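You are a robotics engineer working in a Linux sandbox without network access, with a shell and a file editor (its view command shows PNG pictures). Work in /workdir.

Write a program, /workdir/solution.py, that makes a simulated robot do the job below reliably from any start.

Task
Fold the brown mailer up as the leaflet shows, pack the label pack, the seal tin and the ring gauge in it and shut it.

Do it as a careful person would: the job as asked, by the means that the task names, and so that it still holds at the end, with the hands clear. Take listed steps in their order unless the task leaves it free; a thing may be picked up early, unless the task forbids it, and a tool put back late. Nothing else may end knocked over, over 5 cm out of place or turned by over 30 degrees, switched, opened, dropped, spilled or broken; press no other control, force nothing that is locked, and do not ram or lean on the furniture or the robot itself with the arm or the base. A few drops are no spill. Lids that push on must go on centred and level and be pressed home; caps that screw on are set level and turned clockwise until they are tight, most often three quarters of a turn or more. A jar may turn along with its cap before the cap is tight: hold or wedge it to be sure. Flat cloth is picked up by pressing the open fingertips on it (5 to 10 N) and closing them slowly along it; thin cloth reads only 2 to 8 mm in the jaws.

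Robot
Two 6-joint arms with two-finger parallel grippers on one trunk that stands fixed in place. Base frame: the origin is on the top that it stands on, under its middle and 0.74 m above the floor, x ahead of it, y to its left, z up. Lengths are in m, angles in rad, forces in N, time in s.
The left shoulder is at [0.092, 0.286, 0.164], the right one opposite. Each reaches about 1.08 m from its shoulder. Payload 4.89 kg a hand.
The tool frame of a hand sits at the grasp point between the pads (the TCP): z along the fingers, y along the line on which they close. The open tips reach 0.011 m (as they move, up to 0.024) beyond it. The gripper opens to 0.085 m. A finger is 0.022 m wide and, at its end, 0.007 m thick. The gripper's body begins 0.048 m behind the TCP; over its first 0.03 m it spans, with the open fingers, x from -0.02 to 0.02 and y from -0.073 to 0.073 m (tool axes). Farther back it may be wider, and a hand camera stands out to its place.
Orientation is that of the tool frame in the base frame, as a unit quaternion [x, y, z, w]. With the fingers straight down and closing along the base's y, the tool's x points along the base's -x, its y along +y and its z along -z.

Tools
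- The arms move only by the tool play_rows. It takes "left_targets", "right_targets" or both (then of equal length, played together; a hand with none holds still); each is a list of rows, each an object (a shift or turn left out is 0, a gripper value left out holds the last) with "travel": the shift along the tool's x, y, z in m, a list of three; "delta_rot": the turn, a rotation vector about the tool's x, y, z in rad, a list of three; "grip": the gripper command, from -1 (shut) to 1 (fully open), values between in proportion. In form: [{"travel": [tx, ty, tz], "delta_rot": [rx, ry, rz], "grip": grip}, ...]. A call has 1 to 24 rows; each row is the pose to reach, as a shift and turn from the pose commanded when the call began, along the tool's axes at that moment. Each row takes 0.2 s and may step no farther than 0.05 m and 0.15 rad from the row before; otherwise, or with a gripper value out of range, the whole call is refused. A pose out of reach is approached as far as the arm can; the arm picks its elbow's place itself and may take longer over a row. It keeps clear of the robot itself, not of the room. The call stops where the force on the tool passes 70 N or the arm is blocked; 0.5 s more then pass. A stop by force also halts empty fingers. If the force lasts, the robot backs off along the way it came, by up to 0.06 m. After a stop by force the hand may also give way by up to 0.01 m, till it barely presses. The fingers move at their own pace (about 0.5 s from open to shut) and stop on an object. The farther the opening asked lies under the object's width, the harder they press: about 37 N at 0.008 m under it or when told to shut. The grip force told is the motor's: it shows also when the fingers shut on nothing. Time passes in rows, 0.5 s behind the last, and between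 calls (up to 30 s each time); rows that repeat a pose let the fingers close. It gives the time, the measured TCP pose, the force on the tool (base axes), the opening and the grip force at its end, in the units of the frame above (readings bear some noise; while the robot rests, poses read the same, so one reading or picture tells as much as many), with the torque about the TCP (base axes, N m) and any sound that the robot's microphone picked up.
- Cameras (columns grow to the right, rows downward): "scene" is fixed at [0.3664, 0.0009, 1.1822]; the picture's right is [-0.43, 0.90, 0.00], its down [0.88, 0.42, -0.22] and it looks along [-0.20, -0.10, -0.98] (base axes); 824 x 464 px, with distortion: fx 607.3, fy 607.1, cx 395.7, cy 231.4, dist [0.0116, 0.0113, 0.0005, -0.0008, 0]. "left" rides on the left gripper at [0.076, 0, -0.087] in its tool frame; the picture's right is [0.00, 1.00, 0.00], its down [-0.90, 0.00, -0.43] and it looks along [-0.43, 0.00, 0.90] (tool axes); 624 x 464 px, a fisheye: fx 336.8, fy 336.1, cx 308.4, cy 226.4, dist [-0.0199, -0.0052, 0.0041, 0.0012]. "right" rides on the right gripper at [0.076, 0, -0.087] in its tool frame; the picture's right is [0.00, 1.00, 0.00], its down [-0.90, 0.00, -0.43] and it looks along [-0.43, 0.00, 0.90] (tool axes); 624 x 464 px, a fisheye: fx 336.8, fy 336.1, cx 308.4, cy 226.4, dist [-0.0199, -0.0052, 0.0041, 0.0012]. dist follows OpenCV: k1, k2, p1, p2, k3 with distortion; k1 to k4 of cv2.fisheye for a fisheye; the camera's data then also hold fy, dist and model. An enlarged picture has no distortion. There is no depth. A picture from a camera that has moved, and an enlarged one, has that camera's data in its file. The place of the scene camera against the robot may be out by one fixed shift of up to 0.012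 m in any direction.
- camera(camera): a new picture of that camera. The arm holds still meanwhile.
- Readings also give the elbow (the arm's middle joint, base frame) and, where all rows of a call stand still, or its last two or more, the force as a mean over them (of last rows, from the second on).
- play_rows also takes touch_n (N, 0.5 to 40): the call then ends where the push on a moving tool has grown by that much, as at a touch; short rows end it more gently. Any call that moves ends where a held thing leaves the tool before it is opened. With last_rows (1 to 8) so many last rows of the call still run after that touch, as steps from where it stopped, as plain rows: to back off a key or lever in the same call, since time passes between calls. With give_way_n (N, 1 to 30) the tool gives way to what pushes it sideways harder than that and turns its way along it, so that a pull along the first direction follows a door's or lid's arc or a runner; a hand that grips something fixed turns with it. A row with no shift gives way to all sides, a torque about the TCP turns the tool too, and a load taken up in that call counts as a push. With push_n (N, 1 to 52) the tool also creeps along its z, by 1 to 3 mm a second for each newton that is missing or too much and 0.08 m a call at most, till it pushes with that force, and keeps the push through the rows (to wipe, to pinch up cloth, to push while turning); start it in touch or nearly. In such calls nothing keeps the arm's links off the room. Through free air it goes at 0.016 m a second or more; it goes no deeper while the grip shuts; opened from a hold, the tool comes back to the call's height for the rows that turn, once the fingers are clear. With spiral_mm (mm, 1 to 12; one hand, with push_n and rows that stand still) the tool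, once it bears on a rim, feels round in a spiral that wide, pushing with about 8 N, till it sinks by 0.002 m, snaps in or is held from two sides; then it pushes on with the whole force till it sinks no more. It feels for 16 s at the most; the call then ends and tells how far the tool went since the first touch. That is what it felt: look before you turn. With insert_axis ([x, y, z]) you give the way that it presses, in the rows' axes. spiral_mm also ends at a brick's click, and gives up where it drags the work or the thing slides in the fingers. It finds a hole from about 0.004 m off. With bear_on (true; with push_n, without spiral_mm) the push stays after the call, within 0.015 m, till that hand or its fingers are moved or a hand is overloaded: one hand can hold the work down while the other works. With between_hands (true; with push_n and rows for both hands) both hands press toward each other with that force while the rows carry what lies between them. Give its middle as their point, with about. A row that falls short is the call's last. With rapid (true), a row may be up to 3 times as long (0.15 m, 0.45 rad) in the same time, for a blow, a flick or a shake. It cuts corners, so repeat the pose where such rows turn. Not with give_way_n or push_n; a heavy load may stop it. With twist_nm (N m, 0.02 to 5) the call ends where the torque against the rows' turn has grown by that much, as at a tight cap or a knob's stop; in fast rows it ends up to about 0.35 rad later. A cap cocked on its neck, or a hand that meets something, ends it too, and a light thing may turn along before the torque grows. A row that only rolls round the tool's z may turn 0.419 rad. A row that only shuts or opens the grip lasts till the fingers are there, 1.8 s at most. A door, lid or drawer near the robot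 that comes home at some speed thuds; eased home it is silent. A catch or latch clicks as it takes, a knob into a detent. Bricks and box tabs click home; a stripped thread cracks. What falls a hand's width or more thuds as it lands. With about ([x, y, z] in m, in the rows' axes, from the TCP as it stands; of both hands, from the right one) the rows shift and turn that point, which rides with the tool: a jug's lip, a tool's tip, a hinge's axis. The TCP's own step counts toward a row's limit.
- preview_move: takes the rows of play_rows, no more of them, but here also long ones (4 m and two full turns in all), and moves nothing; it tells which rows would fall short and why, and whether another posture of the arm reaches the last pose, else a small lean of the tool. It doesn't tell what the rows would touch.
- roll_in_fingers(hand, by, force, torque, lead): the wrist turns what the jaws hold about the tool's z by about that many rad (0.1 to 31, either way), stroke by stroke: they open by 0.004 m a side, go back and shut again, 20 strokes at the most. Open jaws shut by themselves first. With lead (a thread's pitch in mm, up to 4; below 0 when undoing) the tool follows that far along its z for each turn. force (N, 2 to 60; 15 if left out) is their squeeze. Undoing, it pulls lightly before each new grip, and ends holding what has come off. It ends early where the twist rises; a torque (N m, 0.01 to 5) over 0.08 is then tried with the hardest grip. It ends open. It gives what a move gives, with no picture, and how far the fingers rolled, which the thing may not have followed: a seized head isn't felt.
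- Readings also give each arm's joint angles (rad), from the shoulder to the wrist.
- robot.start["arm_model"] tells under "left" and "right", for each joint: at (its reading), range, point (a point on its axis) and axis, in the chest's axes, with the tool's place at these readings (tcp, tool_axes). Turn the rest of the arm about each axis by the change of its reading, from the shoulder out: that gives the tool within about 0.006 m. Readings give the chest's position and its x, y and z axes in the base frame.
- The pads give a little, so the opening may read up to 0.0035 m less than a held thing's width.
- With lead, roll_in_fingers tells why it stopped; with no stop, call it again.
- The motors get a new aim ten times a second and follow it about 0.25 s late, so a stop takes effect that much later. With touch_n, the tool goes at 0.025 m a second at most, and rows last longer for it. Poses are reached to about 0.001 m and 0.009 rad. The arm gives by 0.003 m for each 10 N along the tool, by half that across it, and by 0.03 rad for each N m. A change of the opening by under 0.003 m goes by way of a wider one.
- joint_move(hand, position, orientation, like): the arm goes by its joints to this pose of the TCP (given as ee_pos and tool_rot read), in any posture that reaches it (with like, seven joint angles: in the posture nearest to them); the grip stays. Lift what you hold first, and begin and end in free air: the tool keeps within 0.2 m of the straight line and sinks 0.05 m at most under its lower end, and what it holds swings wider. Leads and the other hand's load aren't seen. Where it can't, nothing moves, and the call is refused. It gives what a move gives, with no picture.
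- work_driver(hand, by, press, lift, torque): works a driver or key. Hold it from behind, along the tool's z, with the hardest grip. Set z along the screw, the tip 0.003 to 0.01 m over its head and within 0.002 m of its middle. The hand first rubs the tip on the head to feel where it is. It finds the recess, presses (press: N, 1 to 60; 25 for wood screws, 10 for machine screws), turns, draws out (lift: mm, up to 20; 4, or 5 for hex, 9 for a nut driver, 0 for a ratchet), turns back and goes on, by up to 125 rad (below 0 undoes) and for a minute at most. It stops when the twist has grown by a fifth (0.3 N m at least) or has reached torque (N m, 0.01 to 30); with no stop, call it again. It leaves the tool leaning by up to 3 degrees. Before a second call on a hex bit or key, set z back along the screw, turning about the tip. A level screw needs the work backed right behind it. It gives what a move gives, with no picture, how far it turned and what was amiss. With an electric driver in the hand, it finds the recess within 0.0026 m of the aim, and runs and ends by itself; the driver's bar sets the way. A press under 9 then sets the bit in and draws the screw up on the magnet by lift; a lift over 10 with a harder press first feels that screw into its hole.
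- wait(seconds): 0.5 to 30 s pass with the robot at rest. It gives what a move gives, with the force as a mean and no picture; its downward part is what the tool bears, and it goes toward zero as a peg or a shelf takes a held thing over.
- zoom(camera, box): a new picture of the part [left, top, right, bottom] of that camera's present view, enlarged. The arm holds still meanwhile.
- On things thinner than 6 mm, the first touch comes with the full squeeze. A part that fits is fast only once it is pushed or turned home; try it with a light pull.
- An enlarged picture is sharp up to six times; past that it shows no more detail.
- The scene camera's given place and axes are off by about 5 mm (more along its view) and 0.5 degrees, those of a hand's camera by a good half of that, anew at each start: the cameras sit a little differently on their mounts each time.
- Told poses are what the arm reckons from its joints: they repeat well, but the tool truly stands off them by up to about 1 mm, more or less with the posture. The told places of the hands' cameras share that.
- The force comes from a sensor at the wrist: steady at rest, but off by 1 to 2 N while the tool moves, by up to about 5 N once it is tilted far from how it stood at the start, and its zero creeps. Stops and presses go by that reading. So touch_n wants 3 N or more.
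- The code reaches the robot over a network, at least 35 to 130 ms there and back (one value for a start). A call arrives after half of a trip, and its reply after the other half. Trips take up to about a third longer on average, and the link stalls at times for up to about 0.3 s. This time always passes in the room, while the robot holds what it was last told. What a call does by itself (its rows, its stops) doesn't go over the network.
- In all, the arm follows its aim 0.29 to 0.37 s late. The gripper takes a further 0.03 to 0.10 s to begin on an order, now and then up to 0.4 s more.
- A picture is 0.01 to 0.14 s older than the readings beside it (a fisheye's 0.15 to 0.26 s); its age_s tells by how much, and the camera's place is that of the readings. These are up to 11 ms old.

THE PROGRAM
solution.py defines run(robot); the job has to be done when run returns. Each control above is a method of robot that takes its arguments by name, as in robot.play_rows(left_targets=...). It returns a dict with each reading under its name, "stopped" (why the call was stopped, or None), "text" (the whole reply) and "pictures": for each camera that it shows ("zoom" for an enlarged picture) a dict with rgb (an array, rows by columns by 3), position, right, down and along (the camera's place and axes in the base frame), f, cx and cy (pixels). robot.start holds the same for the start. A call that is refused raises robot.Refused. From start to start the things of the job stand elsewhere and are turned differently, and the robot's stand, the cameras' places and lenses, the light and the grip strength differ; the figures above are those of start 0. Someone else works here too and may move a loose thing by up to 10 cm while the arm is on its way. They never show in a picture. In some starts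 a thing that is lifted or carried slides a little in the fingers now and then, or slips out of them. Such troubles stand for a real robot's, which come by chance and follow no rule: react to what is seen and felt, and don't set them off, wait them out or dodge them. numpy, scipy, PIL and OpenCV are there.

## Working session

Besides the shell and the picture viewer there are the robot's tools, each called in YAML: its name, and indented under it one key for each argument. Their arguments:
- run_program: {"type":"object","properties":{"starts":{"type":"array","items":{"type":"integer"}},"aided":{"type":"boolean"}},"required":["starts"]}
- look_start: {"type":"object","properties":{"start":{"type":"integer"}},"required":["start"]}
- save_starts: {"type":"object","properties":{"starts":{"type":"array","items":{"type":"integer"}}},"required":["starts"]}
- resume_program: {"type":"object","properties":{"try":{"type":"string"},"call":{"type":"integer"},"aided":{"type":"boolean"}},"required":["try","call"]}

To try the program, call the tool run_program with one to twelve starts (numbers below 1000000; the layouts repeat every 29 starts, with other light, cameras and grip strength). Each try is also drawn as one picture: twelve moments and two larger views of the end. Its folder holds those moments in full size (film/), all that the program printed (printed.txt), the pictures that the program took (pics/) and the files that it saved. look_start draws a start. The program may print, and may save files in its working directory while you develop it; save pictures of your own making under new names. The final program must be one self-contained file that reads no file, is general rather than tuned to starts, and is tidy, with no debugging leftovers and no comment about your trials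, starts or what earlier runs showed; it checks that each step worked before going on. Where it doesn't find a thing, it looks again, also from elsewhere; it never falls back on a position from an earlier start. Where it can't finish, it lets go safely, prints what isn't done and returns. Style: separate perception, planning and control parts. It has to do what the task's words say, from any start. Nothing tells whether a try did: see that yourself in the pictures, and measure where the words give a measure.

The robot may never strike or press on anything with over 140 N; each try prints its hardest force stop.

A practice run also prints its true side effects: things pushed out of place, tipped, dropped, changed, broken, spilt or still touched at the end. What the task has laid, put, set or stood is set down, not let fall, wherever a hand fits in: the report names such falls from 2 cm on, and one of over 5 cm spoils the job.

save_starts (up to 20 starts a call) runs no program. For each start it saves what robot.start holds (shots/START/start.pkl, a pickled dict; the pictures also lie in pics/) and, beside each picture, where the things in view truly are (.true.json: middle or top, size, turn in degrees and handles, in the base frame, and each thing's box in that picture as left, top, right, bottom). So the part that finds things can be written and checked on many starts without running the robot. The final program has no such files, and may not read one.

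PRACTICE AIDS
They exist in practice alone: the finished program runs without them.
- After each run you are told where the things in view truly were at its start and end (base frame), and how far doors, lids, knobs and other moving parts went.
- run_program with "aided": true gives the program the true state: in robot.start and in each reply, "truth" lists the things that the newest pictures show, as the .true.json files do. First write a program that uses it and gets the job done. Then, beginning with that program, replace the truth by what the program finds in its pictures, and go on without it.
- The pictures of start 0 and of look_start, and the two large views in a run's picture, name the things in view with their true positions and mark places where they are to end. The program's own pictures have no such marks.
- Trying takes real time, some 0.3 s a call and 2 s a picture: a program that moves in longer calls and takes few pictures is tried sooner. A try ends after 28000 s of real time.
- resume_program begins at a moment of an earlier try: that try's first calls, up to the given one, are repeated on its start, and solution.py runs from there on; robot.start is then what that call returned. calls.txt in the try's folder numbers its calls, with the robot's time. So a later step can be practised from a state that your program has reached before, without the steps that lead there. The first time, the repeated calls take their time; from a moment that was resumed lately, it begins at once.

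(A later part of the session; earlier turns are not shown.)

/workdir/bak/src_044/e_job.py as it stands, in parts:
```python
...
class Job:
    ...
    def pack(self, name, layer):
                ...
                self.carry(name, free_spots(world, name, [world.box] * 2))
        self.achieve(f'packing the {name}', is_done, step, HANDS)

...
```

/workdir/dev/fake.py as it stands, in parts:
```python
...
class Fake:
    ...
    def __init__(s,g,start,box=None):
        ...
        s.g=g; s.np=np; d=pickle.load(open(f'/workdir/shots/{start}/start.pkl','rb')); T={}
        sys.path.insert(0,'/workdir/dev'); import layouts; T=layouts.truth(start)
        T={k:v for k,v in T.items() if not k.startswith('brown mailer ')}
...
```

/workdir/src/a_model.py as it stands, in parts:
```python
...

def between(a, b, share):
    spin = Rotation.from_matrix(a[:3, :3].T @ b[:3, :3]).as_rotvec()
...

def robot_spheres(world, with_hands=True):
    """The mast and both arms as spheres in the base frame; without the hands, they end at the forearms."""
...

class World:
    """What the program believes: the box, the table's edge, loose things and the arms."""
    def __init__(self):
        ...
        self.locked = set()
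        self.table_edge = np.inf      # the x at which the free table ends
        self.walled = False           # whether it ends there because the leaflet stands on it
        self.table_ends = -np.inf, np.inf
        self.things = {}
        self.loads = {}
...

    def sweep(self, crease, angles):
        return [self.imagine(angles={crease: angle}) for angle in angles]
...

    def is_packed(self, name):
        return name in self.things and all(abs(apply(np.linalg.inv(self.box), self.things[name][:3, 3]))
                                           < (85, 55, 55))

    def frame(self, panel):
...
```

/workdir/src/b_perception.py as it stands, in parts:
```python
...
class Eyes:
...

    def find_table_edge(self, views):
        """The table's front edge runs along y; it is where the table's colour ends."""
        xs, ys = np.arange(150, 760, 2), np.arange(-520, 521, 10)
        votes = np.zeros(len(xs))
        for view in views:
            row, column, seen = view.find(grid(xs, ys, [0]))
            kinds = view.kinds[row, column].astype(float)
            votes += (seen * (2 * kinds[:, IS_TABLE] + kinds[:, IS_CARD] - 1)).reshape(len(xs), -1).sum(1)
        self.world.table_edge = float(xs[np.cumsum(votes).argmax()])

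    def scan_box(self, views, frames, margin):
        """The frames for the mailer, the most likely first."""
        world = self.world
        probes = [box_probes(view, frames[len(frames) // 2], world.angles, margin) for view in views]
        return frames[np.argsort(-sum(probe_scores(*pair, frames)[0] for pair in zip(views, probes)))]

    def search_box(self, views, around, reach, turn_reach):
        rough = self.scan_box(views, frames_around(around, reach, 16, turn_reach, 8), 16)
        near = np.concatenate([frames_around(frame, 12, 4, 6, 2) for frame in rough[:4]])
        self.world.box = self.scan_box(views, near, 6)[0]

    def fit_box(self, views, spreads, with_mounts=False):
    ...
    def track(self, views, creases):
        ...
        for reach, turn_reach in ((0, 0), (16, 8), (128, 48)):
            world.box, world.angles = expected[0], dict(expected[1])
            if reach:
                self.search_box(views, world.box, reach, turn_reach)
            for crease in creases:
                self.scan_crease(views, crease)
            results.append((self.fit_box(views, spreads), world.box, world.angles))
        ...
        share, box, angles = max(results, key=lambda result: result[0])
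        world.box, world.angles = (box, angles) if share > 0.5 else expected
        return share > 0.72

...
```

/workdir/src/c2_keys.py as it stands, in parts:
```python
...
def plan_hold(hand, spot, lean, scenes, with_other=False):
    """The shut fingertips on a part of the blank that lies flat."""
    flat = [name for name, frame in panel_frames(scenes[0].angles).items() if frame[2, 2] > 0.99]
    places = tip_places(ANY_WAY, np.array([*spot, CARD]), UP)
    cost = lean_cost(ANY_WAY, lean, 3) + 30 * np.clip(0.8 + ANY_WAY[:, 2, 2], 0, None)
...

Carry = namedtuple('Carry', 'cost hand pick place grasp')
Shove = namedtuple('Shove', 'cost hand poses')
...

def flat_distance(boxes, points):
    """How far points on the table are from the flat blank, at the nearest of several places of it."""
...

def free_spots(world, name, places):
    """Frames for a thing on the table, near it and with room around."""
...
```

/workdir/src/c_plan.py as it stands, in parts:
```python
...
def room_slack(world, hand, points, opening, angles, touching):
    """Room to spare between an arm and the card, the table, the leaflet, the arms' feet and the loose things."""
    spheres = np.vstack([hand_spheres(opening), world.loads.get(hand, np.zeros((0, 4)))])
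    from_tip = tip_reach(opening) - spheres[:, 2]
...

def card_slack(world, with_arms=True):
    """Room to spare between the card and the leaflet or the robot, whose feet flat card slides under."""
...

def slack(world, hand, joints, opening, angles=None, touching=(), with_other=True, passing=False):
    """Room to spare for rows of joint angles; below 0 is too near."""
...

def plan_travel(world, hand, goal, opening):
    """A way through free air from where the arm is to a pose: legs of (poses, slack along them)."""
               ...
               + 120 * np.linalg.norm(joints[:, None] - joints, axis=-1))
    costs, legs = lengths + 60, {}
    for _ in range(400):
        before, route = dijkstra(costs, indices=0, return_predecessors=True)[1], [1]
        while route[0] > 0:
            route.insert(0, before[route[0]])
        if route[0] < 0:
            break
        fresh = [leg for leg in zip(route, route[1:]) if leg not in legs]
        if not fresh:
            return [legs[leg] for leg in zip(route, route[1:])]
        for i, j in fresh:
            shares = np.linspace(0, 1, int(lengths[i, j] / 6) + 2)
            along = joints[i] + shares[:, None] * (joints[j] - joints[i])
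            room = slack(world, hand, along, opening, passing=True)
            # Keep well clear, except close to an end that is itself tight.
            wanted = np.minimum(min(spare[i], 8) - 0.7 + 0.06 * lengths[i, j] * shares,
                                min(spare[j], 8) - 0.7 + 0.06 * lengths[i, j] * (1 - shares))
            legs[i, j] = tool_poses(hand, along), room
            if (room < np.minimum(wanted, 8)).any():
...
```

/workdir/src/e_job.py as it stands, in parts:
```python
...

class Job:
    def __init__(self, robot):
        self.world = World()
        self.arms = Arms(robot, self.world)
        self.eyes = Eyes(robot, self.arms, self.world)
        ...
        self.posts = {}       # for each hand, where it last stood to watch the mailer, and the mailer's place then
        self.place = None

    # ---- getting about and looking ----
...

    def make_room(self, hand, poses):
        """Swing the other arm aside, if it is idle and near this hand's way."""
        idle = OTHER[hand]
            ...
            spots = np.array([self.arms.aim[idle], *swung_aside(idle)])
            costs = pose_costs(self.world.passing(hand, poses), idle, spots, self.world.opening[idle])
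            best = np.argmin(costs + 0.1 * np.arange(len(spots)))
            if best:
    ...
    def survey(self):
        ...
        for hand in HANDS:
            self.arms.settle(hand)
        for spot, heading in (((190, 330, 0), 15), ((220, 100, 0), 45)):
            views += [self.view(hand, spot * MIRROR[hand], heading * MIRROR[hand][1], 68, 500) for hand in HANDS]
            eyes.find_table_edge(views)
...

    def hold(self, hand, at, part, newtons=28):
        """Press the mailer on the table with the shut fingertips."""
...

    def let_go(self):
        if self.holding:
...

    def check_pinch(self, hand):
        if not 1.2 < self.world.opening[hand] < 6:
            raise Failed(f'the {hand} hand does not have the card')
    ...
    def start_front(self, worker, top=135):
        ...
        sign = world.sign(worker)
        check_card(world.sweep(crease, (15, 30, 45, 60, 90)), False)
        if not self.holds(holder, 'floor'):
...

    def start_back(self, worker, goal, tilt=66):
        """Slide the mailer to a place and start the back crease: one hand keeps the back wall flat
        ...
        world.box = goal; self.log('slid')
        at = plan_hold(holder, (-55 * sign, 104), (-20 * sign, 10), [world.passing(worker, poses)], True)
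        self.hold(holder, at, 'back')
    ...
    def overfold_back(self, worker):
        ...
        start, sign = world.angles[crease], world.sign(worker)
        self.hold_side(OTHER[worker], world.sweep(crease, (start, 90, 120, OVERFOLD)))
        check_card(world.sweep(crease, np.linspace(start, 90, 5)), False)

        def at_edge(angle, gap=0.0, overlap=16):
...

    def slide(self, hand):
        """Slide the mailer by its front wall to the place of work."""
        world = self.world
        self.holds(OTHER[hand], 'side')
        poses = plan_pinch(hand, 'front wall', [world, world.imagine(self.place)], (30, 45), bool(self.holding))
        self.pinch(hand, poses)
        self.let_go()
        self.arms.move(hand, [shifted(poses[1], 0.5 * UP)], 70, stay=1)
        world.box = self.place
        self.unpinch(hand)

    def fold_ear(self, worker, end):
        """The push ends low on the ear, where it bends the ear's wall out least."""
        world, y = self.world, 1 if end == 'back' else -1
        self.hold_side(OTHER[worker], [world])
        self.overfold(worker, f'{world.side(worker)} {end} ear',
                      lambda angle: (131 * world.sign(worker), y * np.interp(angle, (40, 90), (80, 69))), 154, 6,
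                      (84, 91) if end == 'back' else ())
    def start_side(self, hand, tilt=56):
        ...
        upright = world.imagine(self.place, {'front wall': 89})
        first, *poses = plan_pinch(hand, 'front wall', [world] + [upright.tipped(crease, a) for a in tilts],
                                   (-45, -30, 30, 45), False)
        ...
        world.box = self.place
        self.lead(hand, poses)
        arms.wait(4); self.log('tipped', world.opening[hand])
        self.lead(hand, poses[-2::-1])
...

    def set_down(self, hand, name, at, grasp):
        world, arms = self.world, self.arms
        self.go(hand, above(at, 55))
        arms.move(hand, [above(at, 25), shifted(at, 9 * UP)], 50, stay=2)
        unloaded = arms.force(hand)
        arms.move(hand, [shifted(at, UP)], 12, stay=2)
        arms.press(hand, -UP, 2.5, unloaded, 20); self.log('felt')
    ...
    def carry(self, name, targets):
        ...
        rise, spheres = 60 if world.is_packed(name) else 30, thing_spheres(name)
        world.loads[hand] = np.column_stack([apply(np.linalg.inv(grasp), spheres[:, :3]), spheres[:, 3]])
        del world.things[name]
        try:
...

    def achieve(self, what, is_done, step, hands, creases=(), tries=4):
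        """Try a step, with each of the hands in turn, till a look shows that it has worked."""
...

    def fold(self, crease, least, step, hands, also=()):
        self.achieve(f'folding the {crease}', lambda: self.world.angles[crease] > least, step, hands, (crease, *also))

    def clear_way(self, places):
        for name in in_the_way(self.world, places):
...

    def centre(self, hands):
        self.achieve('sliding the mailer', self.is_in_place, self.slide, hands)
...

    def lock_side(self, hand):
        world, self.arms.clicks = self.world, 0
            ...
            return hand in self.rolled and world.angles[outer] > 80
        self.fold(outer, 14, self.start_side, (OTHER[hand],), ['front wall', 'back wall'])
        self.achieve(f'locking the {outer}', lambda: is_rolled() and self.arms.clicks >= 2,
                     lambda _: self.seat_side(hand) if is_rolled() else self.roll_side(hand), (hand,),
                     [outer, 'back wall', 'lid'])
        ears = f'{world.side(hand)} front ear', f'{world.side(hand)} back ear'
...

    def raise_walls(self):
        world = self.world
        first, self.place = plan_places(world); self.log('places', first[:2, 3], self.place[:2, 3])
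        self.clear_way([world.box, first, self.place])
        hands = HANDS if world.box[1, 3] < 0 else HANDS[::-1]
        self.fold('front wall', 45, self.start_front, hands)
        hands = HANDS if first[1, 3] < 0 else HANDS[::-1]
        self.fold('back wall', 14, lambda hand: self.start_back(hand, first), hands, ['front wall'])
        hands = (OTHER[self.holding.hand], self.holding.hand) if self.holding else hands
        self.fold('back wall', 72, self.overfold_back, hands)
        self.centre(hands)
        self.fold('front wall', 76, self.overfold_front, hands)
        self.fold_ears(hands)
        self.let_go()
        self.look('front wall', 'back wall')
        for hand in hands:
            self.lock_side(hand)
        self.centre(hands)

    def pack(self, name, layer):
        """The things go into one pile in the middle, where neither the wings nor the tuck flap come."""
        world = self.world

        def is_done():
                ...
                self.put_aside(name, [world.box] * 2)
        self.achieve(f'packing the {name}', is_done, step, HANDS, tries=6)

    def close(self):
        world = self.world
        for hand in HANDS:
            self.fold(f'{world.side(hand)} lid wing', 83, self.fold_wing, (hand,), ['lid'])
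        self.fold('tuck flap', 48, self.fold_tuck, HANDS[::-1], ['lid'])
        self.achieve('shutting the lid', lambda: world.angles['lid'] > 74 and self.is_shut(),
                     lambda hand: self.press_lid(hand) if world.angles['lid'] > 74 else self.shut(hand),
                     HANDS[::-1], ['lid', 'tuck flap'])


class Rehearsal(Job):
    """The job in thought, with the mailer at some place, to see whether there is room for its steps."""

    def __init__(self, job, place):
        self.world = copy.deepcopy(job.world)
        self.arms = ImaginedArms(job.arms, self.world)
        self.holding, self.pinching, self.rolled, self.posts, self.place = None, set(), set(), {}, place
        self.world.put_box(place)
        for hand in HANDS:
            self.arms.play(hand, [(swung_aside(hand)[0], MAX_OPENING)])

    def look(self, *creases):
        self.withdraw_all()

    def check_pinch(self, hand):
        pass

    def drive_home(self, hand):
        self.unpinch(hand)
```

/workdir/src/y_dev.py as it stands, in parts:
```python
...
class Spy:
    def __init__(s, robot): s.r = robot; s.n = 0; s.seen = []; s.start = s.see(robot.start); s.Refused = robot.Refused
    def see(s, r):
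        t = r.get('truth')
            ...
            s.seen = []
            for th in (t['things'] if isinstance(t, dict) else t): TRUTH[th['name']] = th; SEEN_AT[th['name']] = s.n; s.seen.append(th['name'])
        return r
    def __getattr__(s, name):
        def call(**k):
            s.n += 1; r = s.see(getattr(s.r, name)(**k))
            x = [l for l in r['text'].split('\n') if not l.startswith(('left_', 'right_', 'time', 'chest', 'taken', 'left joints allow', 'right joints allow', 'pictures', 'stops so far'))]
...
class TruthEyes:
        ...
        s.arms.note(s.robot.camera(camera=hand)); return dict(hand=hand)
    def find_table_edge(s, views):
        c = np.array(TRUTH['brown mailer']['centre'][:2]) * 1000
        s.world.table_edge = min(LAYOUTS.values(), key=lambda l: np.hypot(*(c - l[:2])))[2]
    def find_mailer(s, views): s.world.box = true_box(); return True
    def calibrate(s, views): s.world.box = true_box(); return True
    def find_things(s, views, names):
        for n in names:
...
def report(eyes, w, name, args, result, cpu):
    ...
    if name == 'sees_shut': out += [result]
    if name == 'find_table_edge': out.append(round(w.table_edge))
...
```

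```bash
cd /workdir
python3 - <<'E'
import sys; sys.path.insert(0,'dev')
from ed import *
sub('c2_keys.py','''    flat = [name for name, frame in panel_frames(scenes[0].angles).items() if frame[2, 2] > 0.99]
''','''    if apply(scenes[0].box, (*spot, 0))[0] > scenes[0].table_edge - 2:
        raise Blocked('there is no table under the hold')
    flat = [name for name, frame in panel_frames(scenes[0].angles).items() if frame[2, 2] > 0.99]
''')
E
dev/B
A=""; for yaw in 10 30 50; do for y in -160 -110 -60 0 60; do A="$A 222,$y,$yaw"; done; done
B=""; for yaw in 10 30 50; do for y in -160 -110 -60 0 60; do B="$B 230,$y,$yaw"; done; done
(timeout 280 dev/P dev/feas3.py 247 sb,ob $A > /tmp/a.txt 2>&1 &) ; timeout 280 dev/P dev/feas3.py -447 sf,sb,ob $B > /tmp/b.txt 2>&1; sleep 3; paste /tmp/a.txt /tmp/b.txt
```

```text
222,-160,10    sb:cc ob:c? 1	230,-160,10    sf:cc sb:cc ob:cc 2
222,-110,10    sb:cc ob:c? 1	230,-110,10    sf:cc sb:cc ob:cc 1
222,-60,10     sb:cc ob:c? 1	230,-60,10     sf:cc sb:cc ob:cc 1
222,0,10       sb:cc ob:h? 1	230,0,10       sf:cc sb:cc ob:hc 1
222,60,10      sb:cc ob:h? 1	230,60,10      sf:cc sb:cc ob:hc 1
222,-160,30    sb:cc ob:c? 1	230,-160,30    sf:cc sb:cc ob:cc 1
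222,-110,30    sb:cc ob:c? 1	230,-110,30    sf:cc sb:cc ob:cc 1
222,-60,30     sb:cc ob:c? 1	230,-60,30     sf:cc sb:cc ob:cc 1
222,0,30       sb:cc ob:c? 1	230,0,30       sf:cc sb:cc ob:cc 1
222,60,30      sb:cc ob:h? 1	230,60,30      sf:cc sb:cc ob:cc 2
222,-160,50    sb:cc ob:c? 1	230,-160,50    sf:LR sb:cc ob:cc 4
222,-110,50    sb:cc ob:c? 1	230,-110,50    sf:LR sb:cc ob:cc 4
222,-60,50     sb:cc ob:c? 1	230,-60,50     sf:LR sb:cc ob:cc 4
222,0,50       sb:cc ob:c? 1	230,0,50       sf:LR sb:cc ob:cc 3
222,60,50      sb:cc ob:c? 1	230,60,50      sf:LR sb:LR ob:cc 6
```

```bash
cd /workdir; cat > /tmp/scan.py <<'E'
from feas3 import *
edge=float(sys.argv[1]); job=fresh(abs(edge),edge<0); w=job.world; quick()
for h in HANDS: w.joints[h]=joints_for(h,swung_aside(h)[0])[0][0]
def ok(x,y,yaw):
    b=flat_pose(x,y,yaw); base=w.imagine(b,{**dict.fromkeys(PANELS,0.0),'front wall':64})
    sc=[base.tipped('back wall',a,{'front wall':64-0.3*a}) for a in (0,22,44,66)]+base.sweep('back wall',(10,20,30,40,55,70,90))
    return min(card_slack(s,False) for s in sc), min(card_slack(s,True) for s in sc)
for x in eval(sys.argv[2]):
  for yaw in eval(sys.argv[3]):
    r=[ok(x,y,yaw) for y in range(-240,161,40)]
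    print(x,str(yaw).rjust(4),' '.join('##' if a<2 else 'a ' if b<2 else '. ' for a,b in r))
E
echo "y=-240..160 step 40"; (dev/P /tmp/scan.py 247 "(190,222)" "(-30,-15,0,15,45,75,90,105)" > /tmp/a.txt &) ; dev/P /tmp/scan.py -447 "(170,200)" "(-60,-45,-30,-15,0,15,30,45)" > /tmp/b.txt; sleep 2; paste /tmp/a.txt /tmp/b.txt
```

```text
y=-240..160 step 40
190  -30 a  ## ## ## ## ## ## .  .  a  a 	170  -60 ## ## ## ## ## ## ## ## ## ## ##
190  -15 a  .  ## ## ## ## ## ## a  ## ##	170  -45 .  ## ## ## ## ## ## .  .  a  ##
190    0 ## ## ## ## ## ## ## ## ## ## ##	170  -30 a  ## ## ## ## ## ## ## a  a  a 
190   15 ## ## ## ## ## ## ## ## ## ## ##	170  -15 a  ## ## ## ## ## ## ## ## ## ##
190   45 ## ## ## ## ## ## ## ## ## ## ##	170    0 ## ## ## ## ## ## ## ## ## ## ##
190   75 ## ## ## ## ## ## ## ## ## ## ##	170   15 ## ## ## ## ## ## ## ## ## ## ##
190   90 ## ## ## ## ## ## ## ## ## ## ##	170   30 ## ## ## ## ## ## ## ## ## ## ##
190  105 ## ## ## ## ## ## ## ## ## ## ##	170   45 ## ## ## ## ## ## ## ## ## ## ##
222  -30 .  .  ## ## ## ## ## .  .  .  a 	200  -60 ## ## ## ## ## ## ## ## ## ## ##
222  -15 a  .  ## ## ## ## ## ## .  a  a 	200  -45 ## ## ## ## ## ## ## ## ## ## ##
222    0 a  a  .  .  ## ## ## ## ## a  ##	200  -30 a  ## ## ## ## ## ## .  .  a  a 
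222   15 a  ## ## ## ## ## ## ## ## ## ##	200  -15 a  .  ## ## ## ## ## ## a  ## ##
222   45 ## ## ## ## ## ## ## ## ## ## ##	200    0 a  ## ## ## ## ## ## ## ## ## ##
222   75 ## ## ## ## ## ## ## ## ## ## ##	200   15 ## ## ## ## ## ## ## ## ## ## ##
222   90 ## ## ## ## ## ## ## ## ## ## ##	200   30 ## ## ## ## ## ## ## ## ## ## ##
222  105 ## ## ## ## ## ## ## ## ## ## ##	200   45 ## ## ## ## ## ## ## ## ## ## ##
```

```bash
cd /workdir; A="222,-160,0 222,-120,0 222,-140,-5 222,-200,-15 222,-200,-30 190,-200,-15 190,0,-30 190,40,-30 190,80,-30 205,60,-20 222,80,-15 222,120,-15 170,0,-45 170,40,-45"
B="170,0,-45 170,40,-45 170,80,-45 185,0,-38 185,40,-38 200,0,-30 200,40,-30 200,80,-30 200,120,-30 200,-200,-15 150,60,-55 150,120,-55 150,200,-60 150,180,-90 150,-200,-60"
(timeout 280 dev/P dev/feas3.py 247 sb,ob $A > /tmp/a.txt 2>&1 &) ; timeout 280 dev/P dev/feas3.py -447 sf,sb,ob $B > /tmp/b.txt 2>&1; sleep 1; paste /tmp/a.txt /tmp/b.txt;  dev/P dev/feas3.py 247 sf 70,-179,112
```

```text
222,-160,0     sb:?? ob:L- 4	170,0,-45      sf:cc sb:cc ob:cc 2
222,-120,0     sb:?? ob:L- 4	170,40,-45     sf:cc sb:LR ob:LR 8
222,-140,-5    sb:?R ob:?- 3	170,80,-45     sf:-- sb:pR ob:LR 7
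222,-200,-15   sb:?R ob:?- 2	185,0,-38      sf:cc sb:cc ob:cc 1
222,-200,-30   sb:?p ob:?- 1	185,40,-38     sf:cc sb:LR ob:LR 7
190,-200,-15   sb:pp ob:?- 2	200,0,-30      sf:cc sb:cc ob:cc 1
190,0,-30      sb:cc ob:?c 1	200,40,-30     sf:cc sb:LR ob:LR 7
190,40,-30     sb:cc ob:?R 3	200,80,-30     sf:cc sb:LR ob:-R 6
190,80,-30     sb:?R ob:?R 5	200,120,-30    sf:-R sb:LR ob:-R 7
205,60,-20     sb:?R ob:?R 5	200,-200,-15   sf:-- sb:pR ob:L- 4
222,80,-15     sb:?R ob:?R 5	150,60,-55     sf:cc sb:pR ob:LR 6
222,120,-15    sb:?R ob:?R 4	150,120,-55    sf:-- sb:cc ob:LR 5
170,0,-45      sb:cc ob:?c 1	150,200,-60    sf:LR sb:cc ob:-h 3
170,40,-45     sb:?R ob:?R 5	150,180,-90    sf:L- sb:cc ob:Lh 4
	150,-200,-60   sf:cc sb:cc ob:hR 3
70,-179,112    sf:L- 2
```

```bash
cd /workdir; cp -r src bak/src_pre_stations; cat > /tmp/e1.py <<'E'
import sys; sys.path.insert(0,'/workdir/dev')
from ed import *
# ---- model
cut('a_model.py','def robot_spheres','class World','''def capsule_spheres(starts, ends, radii):
    return np.vstack([np.linspace((*start, radius), (*end, radius), int(np.linalg.norm(end - start) / 20) + 2)
                      for start, end, radius in zip(starts, ends, radii)])


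# The parts of the robot that never move, as spheres in the base frame: the mast and the arms' feet.
STAND = np.vstack([capsule_spheres(MAST[0][0], MAST[1][0], MAST[2])]
                  + [(*SHOULDER[:2] * MIRROR[hand][:2], z, radius)
                     for hand in HANDS for z, radius in ((10, 78), (70, 62), (110, 62), (150, 62), (190, 62))])


def robot_spheres(world):
    """The whole robot, with what it carries, as spheres in the base frame."""
    spheres = [STAND]
    for hand in HANDS:
        starts, ends, radii = arm_capsules(arm_points(hand, world.joints[hand]))
        own, tool = world.hand_with_load(hand, world.opening[hand]), tool_poses(hand, world.joints[hand])[0]
        spheres += [capsule_spheres(starts[0, :8], ends[0, :8], radii[:8] + 6),
                    np.column_stack([apply(tool, own[:, :3]), own[:, 3] + 2])]
    return np.vstack(spheres)


''')
sub('a_model.py','''        self.table_ends = -np.inf, np.inf
''','''        self.table_ends = -np.inf, np.inf  # the y at which it ends on either side
''','''        self.table_edge = np.inf      # the x at which the free table ends
        self.walled = False           # whether it ends there because the leaflet stands on it
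''','''        self.table_edge = np.inf           # the x at which the free table ends
        self.walled = False                # whether it ends there because the leaflet stands on it
''','''    def sweep(self, crease''','''    def sliding(self, place):
        """Copies along the box's straight way to a place, from here on."""
        shares = np.linspace(0, 1, int(way_length(self.box, place) / 45) + 2)
        return [self.imagine(between(self.box, place, share)) for share in shares]

    def sweep(self, crease''','''    def is_packed(self, name):
        return name in self.things and all(abs(apply(np.linalg.inv(self.box), self.things[name][:3, 3]))
                                           < (85, 55, 55))
''','''    def hand_with_load(self, hand, opening):
        return np.vstack([hand_spheres(opening), self.loads.get(hand, np.zeros((0, 4)))])

    def is_inside(self, at):
        return all(abs(apply(np.linalg.inv(self.box), at[:3, 3])) < (85, 55, 55))

    def is_packed(self, name):
        return name in self.things and self.is_inside(self.things[name])
''','''def between(a, b''','''def way_length(a, b):
    """About how far the blank's ends move between two of its places."""
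    return np.dot(apart(a, b), (1, 130))


def between(a, b''')
# ---- plan
sub('c_plan.py','''np.vstack([hand_spheres(opening), world.loads.get(hand, np.zeros((0, 4)))])''','world.hand_with_load(hand, opening)')
cut('c_plan.py','def card_slack','def slack(','''def card_slack(world):
    """Room to spare between the card and the leaflet or the robot's stand, which flat card slides under."""
    rim = on_panels(placed_panels(world.box, world.angles), RIM_PANEL, RIM_PLACE)
    flat = {name: rim[RIM_PANEL == number, 2].max() < 12 for number, name in enumerate(PANELS)}
    gaps = card_gaps(world.box, world.angles, STAND[:, :3], STAND[:, 3] + 27, flat.get)
    return min((gaps - STAND[:, 3]).min(), world.from_leaflet(rim).min())


''')
cut('c_plan.py','    costs, legs = lengths + 60, {}',None,'''    costs, legs = lengths + 60, {}

    def is_free(i, j):
        shares = np.linspace(0, 1, int(lengths[i, j] / 6) + 2)
        along = joints[i] + shares[:, None] * (joints[j] - joints[i])
        room = slack(world, hand, along, opening, passing=True)
        # Keep well clear, except close to an end that is itself tight.
        wanted = np.minimum(min(spare[i], 8) - 0.7 + 0.06 * lengths[i, j] * shares,
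                            min(spare[j], 8) - 0.7 + 0.06 * lengths[i, j] * (1 - shares))
        legs[i, j] = tool_poses(hand, along), room
        if (room >= np.minimum(wanted, 8)).all():
            return True
        # Legs that pass the same spot are likely to fail too.
        spot = legs[i, j][0][room.argmin(), :3, 3]
        costs[:] += (costs > 0) * 120 * np.exp(-(segment_gaps(places[:, None], places, spot, spot) / 35) ** 2)
        return False
    return [legs[leg] for leg in cheapest_route(costs, is_free, f'the {hand} hand')]
''')
sub('c_plan.py','def plan_travel(','''def cheapest_route(costs, is_free, what):
    """The cheapest legs from stop 0 to stop 1. A leg is tested only once it lies on the cheapest route."""
    tested = set()
    for _ in range(400):
        before, route = dijkstra(costs, indices=0, return_predecessors=True)[1], [1]
        while route[0] > 0:
            route.insert(0, before[route[0]])
        if route[0] < 0:
            break
        legs = list(zip(route, route[1:]))
        if tested.issuperset(legs):
            return legs
        for i, j in legs:
            if (i, j) not in tested and not is_free(i, j):
                costs[i, j] = costs[j, i] = 0
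        tested.update(legs)
    raise Blocked(f'{what} finds no way')


def plan_travel(''')
cut('c2_keys.py','def flat_distance','def free_spots','''def flat_distance(world, places, points):
    """How near the spread blank comes to points on the table as it slides through some places."""
    boxes = [between(a, b, share) for a, b in zip(places, places[1:]) for share in np.linspace(0, 1, 12)]
    local = np.array([apply(np.linalg.inv(box), points)[:, :2] for box in boxes])
    raised = family('lid') if world.angles['back wall'] > 20 else ()
    return np.min([(local @ normals.T - offsets).max(-1)
                   for name, (normals, offsets) in EDGES.items() if name not in raised], (0, 1))


def in_the_way(world, places):
    """The things that the blank would meet if it slid through these places."""
    return [name for name, at in world.things.items() if not world.is_packed(name)
            and flat_distance(world, places, apply(at, thing_spheres(name)[:, :3])).min() < 22]


def cleared(world, places):
    """A copy of the world without the things that are in the blank's way."""
    other, gone = world.imagine(), in_the_way(world, places)
    other.things = {name: at for name, at in world.things.items() if name not in gone}
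    return other


def is_steady(world):
    """Whether the mailer stays on the table by itself."""
    rim = on_panels(placed_panels(world.box, world.angles), RIM_PANEL, RIM_PLACE)
    return max(rim[:, 0].mean(), world.box[0, 3]) < world.table_edge - 17


def plan_places(world):
    """The mailer's home, about midway between the arms and on the table by a good margin, and before it,
    if the table reaches that far, a place far enough ahead for the lid to clear the mast as it is raised."""
    if world.walled or world.table_edge < 335:
        return [flat_pose(world.table_edge - (185 if world.walled else 25), 0, 90)]
    x = min(np.clip(world.table_edge - 55, 325, 370), world.table_edge - 25)
    options = [[flat_pose(max(x, 353), y, 90), flat_pose(x, y, 90)] for y in (0, -20, 20, -40, 40)]
    return min(options[:5 if x > 335 else 3], key=lambda places: len(in_the_way(world, [world.box, *places])))


def roomy_places(world, step, yaws):
    """Places on a grid where the mailer, as it is now, lies steady and clear of the robot, the nearest first."""
    xs = np.arange(min(world.table_edge - 25, 370), 110, -step)
    places = [flat_pose(*place) for place in grid(xs, np.arange(-240, 241, step), yaws)]
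    for place in sorted(places, key=lambda place: way_length(world.box, place)):
        if is_steady(world.imagine(place)) and card_slack(world.imagine(place)) > 10:
            yield place


def plan_route(world, goal):
    """The places through which the mailer is slid to a goal; round the things, if there is such a way."""
    stops = [world.box, goal, *roomy_places(world, 40, range(0, 360, 30))]
    spots, yaws = np.array([stop[:2, 3] for stop in stops]), np.radians([yaw_of(stop) for stop in stops])
    turns = np.arccos(np.cos(yaws[:, None] - yaws))
    costs = (np.linalg.norm(spots[:, None] - spots, axis=-1) + 130 * turns + 150) * (turns < 1.7)

    def is_free(i, j, past_things):
        scenes = cleared(world, [stops[i], stops[j]]).imagine(stops[i]).sliding(stops[j])
        if past_things and len(scenes[0].things) < len(world.things):
            return False
        rooms = [card_slack(scene) for scene in scenes]
        if min(rooms) < min(rooms[0] - 1, rooms[-1] - 1, 8):
            return False
        for hand in HANDS:
            with contextlib.suppress(Blocked):
                return world.angles['front wall'] < 40 or bool(plan_pinch(hand, 'front wall', scenes, (30, 45), False))
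        return False
    for past_things in (True, False):
        with contextlib.suppress(Blocked):
            if not (past_things and in_the_way(world, [goal, goal])):
                legs = cheapest_route(costs.copy(), lambda i, j: is_free(i, j, past_things), 'the mailer')
                return [stops[j] for _, j in legs]
    raise Blocked('the mailer cannot be slid to its place')


def spot_room(world, name, spots, places):
    """Room to spare for a thing at spots on the table: from the blank's way, the robot, the edges and the others."""
    radius = np.hypot(*SIZES[name]) / 2
    rooms = [flat_distance(world, places, spots) - radius - 12, world.table_edge - spots[:, 0] - radius - 10,
             spots[:, 1] - world.table_ends[0] - radius - 10, world.table_ends[1] - spots[:, 1] - radius - 10,
             np.linalg.norm(spots[:, :2], axis=1) - 130, spots[:, 0] + 5]
    rooms += [np.linalg.norm((spots - SHOULDER * MIRROR[hand])[:, :2], axis=1) - 190 for hand in HANDS]
    rooms += [np.linalg.norm(spots - at[:3, 3], axis=1) - radius - SIZES[other][0] / 2 - 20
              for other, at in world.things.items() if other != name]
    return np.min(rooms, 0)


''')
sub('c2_keys.py','''Carry = namedtuple''','''def plan_drag(world, hand, goal):
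    """The open fingertips on the middle of the flat blank, going twice as far as it should: two poses."""
    rotations = leaning([(0, 0)], range(0, 360, 15))
    key = Key(rotations, (0, 60, CARD + tip_reach(MAX_OPENING)), np.zeros(len(rotations)), MAX_OPENING, {},
              (*PANELS, 'table'))
    scenes = [world.imagine(between(world.box, goal, share)) for share in (-0.5, 1.4)]
    return plan_fixed(hand, key, 'floor', scenes, False)[1]


Carry = namedtuple''')
# ---- perception
cut('b_perception.py','    def find_table_edge','    def scan_box','''    def find_table_edge(self, views):
        """The table's front edge runs along y; it is where the table's colour ends. If that colour ends much
        sooner ahead of the robot than at the sides, the leaflet stands there."""
        world, xs, ys = self.world, np.arange(100, 760, 2), np.arange(-800, 801, 10)
        table, card = np.zeros((2, len(xs), len(ys)))
        for view in views:
            row, column, seen = view.find(grid(xs, ys, [0]))
            kinds = view.kinds[row, column].astype(float)
            card += (seen * kinds[:, IS_CARD]).reshape(card.shape)
            table += (seen * (2 * kinds[:, IS_TABLE] + kinds[:, IS_CARD] - 1)).reshape(card.shape)

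        def limit(places, votes):
            return float(places[np.cumsum(votes).argmax()])
        sides = limit(xs, table[:, abs(abs(ys) - 400) < 125].sum(1))
        ahead = limit(xs, (table + card)[:, abs(ys) < 150].sum(1) + 0.01)
        world.walled = ahead < sides - 100
        world.table_edge = ahead if world.walled else limit(xs, table[:, abs(ys) < 525].sum(1))
        across = table[xs < world.table_edge - 20].sum(0)
        world.table_ends = limit(ys[::-1], across[::-1]), limit(ys, across)

''')
sub('b_perception.py','''        world.box, world.angles = (box, angles) if share > 0.5 else expected
''','''        world.box, world.angles = expected
        if share > 0.5:
            world.put_box(box)
            world.angles = angles
''')
# ---- job
sub('e_job.py','''class Job:
''','''class Job:
    card_room = 2  # what the card must keep clear of the robot's stand and the leaflet

''','''        self.place = None
''','''        self.home = None      # where most of the work is done
        self.place = None     # where the mailer should be for the step at hand
''','''    def make_room(self, hand, poses):
        """Swing the other arm aside, if it is idle and near this hand's way."""''','''    def make_room(self, hand, poses, scenes=()):
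        """Swing the other arm aside, if it is idle and near this hand's way or the card in the scenes to come."""''',
'''            costs = pose_costs(self.world.passing(hand, poses), idle, spots, self.world.opening[idle])
''','''            costs = np.max([pose_costs(scene.passing(hand, poses), idle, spots, self.world.opening[idle])
                            for scene in (self.world, *scenes)], 0)
''','''            self.arms.settle(hand)
''','''            self.arms.settle(hand)
            self.arms.nudge(hand, 100 * UP, 150)
''','''    def check_pinch(self, hand):
        if''','''    def check_card(self, scenes):
        least = min(self.card_room, card_slack(self.world) - 1)
        if any(card_slack(scene) < least for scene in scenes):
            raise Blocked('the card has no room')

    def take_front(self, hand, spots, scenes=()):
        """Pinch the front wall and slide the mailer to its place by it. Returns the hand's poses in further scenes."""
        way = self.world.sliding(self.place)
        self.check_card([*way, *scenes])
        poses = plan_pinch(hand, 'front wall', [*way, *scenes], spots, bool(self.holding))
        self.make_room(hand, poses, [*way, *scenes])
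        self.pinch(hand, poses)
        self.let_go()
        self.lead(hand, [shifted(at, 0.5 * UP) for at in poses[1:len(way)]], 70)
        self.world.put_box(self.place); self.log('slid')
        return poses[len(way):]

    def check_pinch(self, hand):
        if''',"check_card(world.sweep(crease, (15, 30, 45, 60, 90)), False)","self.check_card(world.sweep(crease, (15, 30, 45, 60, 90)))",
'''        self.hold_side(OTHER[worker], world.sweep(crease, (start, 90, 120, OVERFOLD)))
        check_card(world.sweep(crease, np.linspace(start, 90, 5)), False)
''','''        self.check_card(world.sweep(crease, np.linspace(start, 90, 5)))
        self.hold_side(OTHER[worker], world.sweep(crease, (start, 90, 120, OVERFOLD)))
''')
cut('e_job.py','    def start_back','        at = plan_hold(holder, (-55','''    def start_back(self, worker, tilt=66):
        """Slide the mailer to its place and start the back crease: one hand keeps the back wall flat
        while the other tips the floor up."""
        world, arms, holder = self.world, self.arms, OTHER[worker]
        there = world.imagine(self.place)
        front, rest, sign = world.angles['front wall'], rest_angle(tilt), there.sign(worker)
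        self.check_card(there.sweep('back wall', (10, 20, 30, 40)))
        self.let_go()
        poses = self.take_front(worker, (60, 45), [there.tipped('back wall', a, {'front wall': front - 0.3 * a})
                                                   for a in np.linspace(0, tilt, 7)])
''')
cut('e_job.py','    def slide(self','    def fold_ear','''    def slide(self, hand):
        self.holds(OTHER[hand], 'side')
        self.take_front(hand, (30, 45))
        self.unpinch(hand)

    def drag(self, hand):
        """Pull the flat blank some way to its place under the open fingertips, which it follows only in part."""
        world, arms = self.world, self.arms
        goal = between(world.box, self.place, min(1, 55 / way_length(world.box, self.place)))
        start, end = plan_drag(world, hand, goal)
        self.make_room(hand, [start, end])
        self.press_on(hand, start, MAX_OPENING, 20); self.log('pressed')
        arms.move(hand, [shifted(end, arms.aim[hand][:3, 3] - start[:3, 3])], 50, stay=1); self.log('dragged')
        world.box = goal
        arms.nudge(hand, 25 * UP, 50)

''')
cut('e_job.py','        first, *poses = plan_pinch(hand, \'front wall\', [world] + [upright','        self.lead(hand, poses)\n        arms.wait(4); self.log(\'tipped\', world.opening[hand])','''        poses = self.take_front(hand, (-45, -30, 30, 45), [upright.tipped(crease, a) for a in tilts])
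        poses = [shifted(at, UP * a / 18) for at, a in zip(poses, tilts)]
''')
cut('e_job.py','    def hold(self, hand','    def let_go','''    def press_on(self, hand, at, opening, newtons):
        """Bring the fingertips down on the card with a force; returns what the hand felt before."""
        arms = self.arms
        self.go(hand, shifted(at, 14 * UP), opening)
        unloaded = arms.force(hand)
        arms.move(hand, [shifted(at, 3 * UP)], 40)
        arms.move(hand, [shifted(at, -4 * UP)], 10, stay=2)
        arms.push(hand, -UP, newtons, unloaded)
        return unloaded

    def hold(self, hand, at, part, newtons=28):
        """Press the mailer on the table with the shut fingertips."""
        self.make_room(hand, [at, shifted(at, 40 * UP)])
        self.holding = Hold(hand, at, part, self.world.box, newtons, self.press_on(hand, at, 0, newtons))

''')
sub('e_job.py','''        self.go(hand, above(at, 55))
        arms.move(hand, [above(at, 25), shifted(at, 9''','''        self.go(hand, above(at, 55))
        if world.is_inside(at):
            at = self.follow_box(hand, at)
        arms.move(hand, [above(at, 25), shifted(at, 9''','''    def set_down(self''','''    def follow_box(self, hand, at):
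        """With a thing over the box, see that the box is still there; if not, go along with it."""
        expected = self.world.box
        seen = self.eyes.track([self.eyes.shoot(each) for each in HANDS], ())
        if seen and way_length(expected, self.world.box) > 5:
            at = self.world.box @ np.linalg.inv(expected) @ at
            self.go(hand, above(at, 55))
        return at

    def set_down(self''','''spheres[:, :3]), spheres[:, 3]])
        del''','''spheres[:, :3]), spheres[:, 3] + 6])
        del''')
cut('e_job.py','    def fold(self, crease','    def clear_way','''    def with_room(self, step, hands):
        """The step for the hands that have room for it; once none has, the mailer is taken to where one has."""
        usable = list(hands)

        def attempt(hand):
            if not usable:
                usable.append(self.find_room(step, hands))
            hand = hand if hand in usable else usable[0]
            try:
                step(self, hand)
            except Blocked:
                usable.remove(hand)
                raise
        return attempt

    def find_room(self, step, hands):
        """Take the mailer to the nearest place where a hand could do a step, and return that hand."""
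        world = self.world
        yaws = (75, 90, 105) if world.angles['back wall'] > 60 else range(0, 360, 15)
        for place, hand in itertools.product([world.box, *roomy_places(world, 20, yaws)], hands):
            try:
                step(Rehearsal(self, place), hand)
            except Failed:
                continue
            self.log('station', place[:2, 3], round(yaw_of(place)), hand)
            self.bring(place, (hand, OTHER[hand]))
            return hand
        raise Failed('there is no room for it anywhere on the table')

    def fold(self, crease, least, step, hands, also=()):
        self.achieve(f'folding the {crease}', lambda: self.world.angles[crease] > least,
                     self.with_room(step, hands), hands, (crease, *also))

''')
cut('e_job.py','    def centre(self','    def lock_side','''    def bring(self, place, hands):
        """Take the mailer to a place; while it is flat, there is nothing to pinch it by."""
        world, self.place = self.world, place
        if self.is_in_place():
            return
        route = [place]
        if is_steady(world):
            self.let_go()
            self.withdraw_all()
            route = plan_route(world, place); self.log('route', *[(*at[:2, 3].round(), round(yaw_of(at))) for at in route])
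            self.clear_way([world.box, *route])
        step = self.drag if world.angles['front wall'] < 40 else self.slide
        for self.place in route:
            self.achieve('sliding the mailer', self.is_in_place, step, hands, tries=8)

    def fold_ears(self, hands):
        for hand, end in itertools.product(hands, ('back', 'front')):
            self.fold(f'{self.world.side(hand)} {end} ear', 80, lambda job, worker: job.fold_ear(worker, end), (hand,),
                      [f'{end} wall'])

''')
sub('e_job.py',"self.fold(outer, 14, self.start_side,","self.fold(outer, 14, Job.start_side,",
'''        self.achieve(f'locking the {outer}', lambda: is_rolled() and self.arms.clicks >= 2,
                     lambda _: self.seat_side(hand) if is_rolled() else self.roll_side(hand), (hand,),
                     [outer, 'back wall', 'lid'])''','''        step = self.with_room(lambda job, _: job.seat_side(hand) if is_rolled() else job.roll_side(hand), (hand,))
        self.achieve(f'locking the {outer}', lambda: is_rolled() and self.arms.clicks >= 2, step, (hand,),
                     [outer, 'back wall', 'lid'])''',"creases=(), tries=4):","creases=(), tries=6):",", step, HANDS, tries=6)",", step, HANDS)")
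cut('e_job.py','    def raise_walls','    def pack(','''    def raise_walls(self):
        world = self.world
        *ahead, self.home = plan_places(world); self.log('places', self.home[:2, 3])
        if ahead:
            self.clear_way([world.box, *ahead, self.home])
        hands = HANDS if world.box[1, 3] < 0 else HANDS[::-1]
        self.fold('front wall', 45, Job.start_front, hands)
        self.place = ahead[0] if ahead else world.box
        hands = HANDS if self.place[1, 3] < 0 else HANDS[::-1]
        self.fold('back wall', 14, Job.start_back, hands, ['front wall'])
        hands = (OTHER[self.holding.hand], self.holding.hand) if self.holding else hands
        self.fold('back wall', 72, Job.overfold_back, hands)
        self.bring(self.home, hands)
        self.fold('front wall', 76, Job.overfold_front, hands)
        self.fold_ears(hands)
        self.let_go()
        self.look('front wall', 'back wall')
        self.place = self.home
        for hand in hands:
            self.lock_side(hand)
        self.bring(self.home, hands)

''')
cut('e_job.py','    def close(',None,'''    def close(self):
        world = self.world
        for hand in HANDS:
            self.fold(f'{world.side(hand)} lid wing', 83, Job.fold_wing, (hand,), ['lid'])
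        self.fold('tuck flap', 48, Job.fold_tuck, HANDS[::-1], ['lid'])
        step = self.with_room(lambda job, hand: job.press_lid(hand) if world.angles['lid'] > 74 else job.shut(hand),
                              HANDS[::-1])
        self.achieve('shutting the lid', lambda: world.angles['lid'] > 74 and self.is_shut(), step, HANDS[::-1],
                     ['lid', 'tuck flap'])


class Rehearsal(Job):
    """The job in thought, with the mailer at some place, to see whether there is room for a step."""
    card_room = 10

    def __init__(self, job, place):
        self.world = copy.deepcopy(cleared(job.world, [place, place]))
        self.arms = ImaginedArms(job.arms, self.world)
        self.holding, self.pinching, self.rolled, self.posts, self.place = None, set(), set(), {}, place
        self.world.put_box(place)
        for hand in HANDS:
            self.arms.play(hand, [(swung_aside(hand)[0], MAX_OPENING)])

    def look(self, *creases):
        self.withdraw_all()

    def check_pinch(self, hand):
        pass

    def drive_home(self, hand):
        self.unpinch(hand)
''')
# ---- dev
sub('y_dev.py','''        s.world.table_edge = min(LAYOUTS.values(), key=lambda l: np.hypot(*(c - l[:2])))[2]
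''','''        e = min(LAYOUTS.values(), key=lambda l: np.hypot(*(c - l[:2])))[2]
        s.world.table_edge, s.world.walled = (447, True) if e > 600 else (e, False)
        if e < 300: s.world.table_ends = -800, 550
''',"out.append(round(w.table_edge))","out += [round(w.table_edge), w.walled, w.table_ends]",
'''    if globals().get('FAKE'): return
    ch''','''    if isinstance(job, Rehearsal): return
    if globals().get('FAKE'): return tag in ('station', 'route') and print(tag, *more)
    ch''','''            s.seen = []
''','''            s.seen = []; was = TRUTH.get('brown mailer')
''','''s.seen.append(th['name'])
''','''s.seen.append(th['name'])
            if was and STEP[0].startswith('packing'):
                d = 1000 * (np.array(TRUTH['brown mailer']['centre']) - was['centre'])
                if abs(d).max() > 3: print('  BOX MOVED', s.n, d)
''')
cut('y_dev.py','def survey(job)','    if globals().get(\'STOP\')','''def survey(job):
    if not globals().get('STATE'): return _survey(job)
    restore(job, pickle.loads(base64.b64decode(STATE))[-1]); job.arms.note(job.arms.robot.start if not globals().get('FAKE') else job.arms.robot.r.state)
_lock = Job.lock_side
Job.lock_side = lambda job, hand: None if f'{job.world.side(hand)} outer wall' in job.world.locked else _lock(job, hand)
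def achieve(job, what, is_done, step, hands, creases=(), **kw):
''')
sub('y_dev.py','''    except Failed:
        for n, q in''','''    except Failed:
        if globals().get('WHY'):
          for n, q in''')
E
python3 /tmp/e1.py && sed -i "s/\[:\$2+1\];print/[\$2:\$2+1];print/" dev/R && dev/B && (time python3 dev/fake.py 14 > /tmp/14.txt 2>&1 &) ; time python3 dev/fake.py 20 2>&1 | cut -c1-200 | tail -60; sleep 20; cut -c1-200 /tmp/14.txt | tail -70
```

```text
Still running in the background as job /tmp/bash_jobs.1000/e9eedf4a798d (pid 23371).
```

```bash
cd /workdir; J=/tmp/bash_jobs.1000/e9eedf4a798d; cat $J/rc; cut -c1-200 $J/stdout | tail -70; tail -5 $J/stderr; ps aux | grep fake.py | head; cut -c1-200 /tmp/14.txt | tail -40
```

```text
0
== 12 folding the right back ear 200
folding the right back ear: there is no table under the hold
station [222.   0.] 75 left
route (np.float64(222.0), np.float64(0.0), 75)
== 13 sliding the mailer 204
== 14 folding the right front ear 224
== 15 folding the left outer wall 234
== 16 locking the left outer wall 248
== 17 folding the right outer wall 269
== 18 locking the right outer wall 284
== 19 packing the label pack 305
== 20 packing the seal tin 322
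== 21 packing the ring gauge 338
== 22 folding the right lid wing 356
== 23 folding the left lid wing 371
== 24 folding the tuck flap 386
== 25 shutting the lid 405
The mailer is folded, packed and shut.
BRIEF 2:ftbwx3 4:stmx2 4:ftbwx3 10:ftlbex2 13:ftrbex2 last 25 shutting the lid
MB 168 cpu 734.4 sim 973
== 0 folding the front wall 20
folding the front wall: the card has no room
folding the front wall: the card has no room
station [150. 120.] -60 left
route (np.float64(130.0), np.float64(80.0), -60) (np.float64(150.0), np.float64(120.0), -60)
== 1 moving the label pack aside 24
== 2 moving the ring gauge aside 38
== 3 sliding the mailer 52
== 4 sliding the mailer 68
== 5 folding the back wall 97
folding the back wall: the card has no room
folding the back wall: the card has no room
station [150. 120.] -45 right
route (np.float64(150.0), np.float64(120.0), -45)
== 6 sliding the mailer 101
sliding the mailer: the right hand has no room at the front wall
== 7 folding the back wall 135
route (np.float64(210.0), np.float64(120.0), 30) (np.float64(262.0), np.float64(0.0), 90)
== 8 moving the ring gauge aside 145
== 9 sliding the mailer 159
sliding the mailer: the right hand has no room at the front wall
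== 10 sliding the mailer 174
== 11 folding the front wall 184
== 12 folding the left back ear 195
== 13 folding the left front ear 201
== 14 folding the right back ear 207
== 15 folding the right front ear 218
== 16 folding the left outer wall 228
== 17 locking the left outer wall 243
== 18 folding the right outer wall 264
== 19 locking the right outer wall 279
== 20 packing the label pack 300
== 21 packing the seal tin 316
== 22 packing the ring gauge 332
== 23 folding the right lid wing 348
== 24 folding the left lid wing 362
== 25 folding the tuck flap 377
folding the tuck flap: the right hand has no room at the tuck flap
folding the tuck flap: the left hand has no room at the tuck flap
station [250.   0.] 90 right
folding the tuck flap: the right hand has no room at the tuck flap
station [250.   0.] 90 right
folding the tuck flap: the right hand has no room at the tuck flap
station [250.   0.] 90 right
folding the tuck flap: the right hand has no room at the tuck flap
station [250.   0.] 90 right
folding the tuck flap: the right hand has no room at the tuck flap
Giving up: folding the tuck flap did not work. Not done: shut the mailer
BRIEF 3:stmx2 4:ftfwx3 6:stmx2 6:ftbwx3 9:stmx2 25:fttfx6 last 25 folding the tuck flap
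MB 170 cpu 671.6 sim 792
sys	0m0.632s

real	12m15.463s
user	12m13.683s
sys	0m0.742s
agent    23591  0.0  0.0   4320  2672 ?        S    23:59   0:00 grep fake.py
folding the back wall: the card has no room
folding the back wall: the card has no room
station [150. 120.] -45 right
route (np.float64(150.0), np.float64(120.0), -45)
== 6 sliding the mailer 101
sliding the mailer: the right hand has no room at the front wall
== 7 folding the back wall 135
route (np.float64(210.0), np.float64(120.0), 30) (np.float64(262.0), np.float64(0.0), 90)
== 8 moving the ring gauge aside 145
== 9 sliding the mailer 159
sliding the mailer: the right hand has no room at the front wall
== 10 sliding the mailer 174
== 11 folding the front wall 184
== 12 folding the left back ear 195
== 13 folding the left front ear 201
== 14 folding the right back ear 207
== 15 folding the right front ear 218
== 16 folding the left outer wall 228
== 17 locking the left outer wall 243
== 18 folding the right outer wall 264
== 19 locking the right outer wall 279
== 20 packing the label pack 300
== 21 packing the seal tin 316
== 22 packing the ring gauge 332
== 23 folding the right lid wing 348
== 24 folding the left lid wing 362
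== 25 folding the tuck flap 377
folding the tuck flap: the right hand has no room at the tuck flap
folding the tuck flap: the left hand has no room at the tuck flap
station [250.   0.] 90 right
folding the tuck flap: the right hand has no room at the tuck flap
station [250.   0.] 90 right
folding the tuck flap: the right hand has no room at the tuck flap
station [250.   0.] 90 right
folding the tuck flap: the right hand has no room at the tuck flap
station [250.   0.] 90 right
folding the tuck flap: the right hand has no room at the tuck flap
Giving up: folding the tuck flap did not work. Not done: shut the mailer
BRIEF 3:stmx2 4:ftfwx3 6:stmx2 6:ftbwx3 9:stmx2 25:fttfx6 last 25 folding the tuck flap
MB 170 cpu 671.6 sim 792
```

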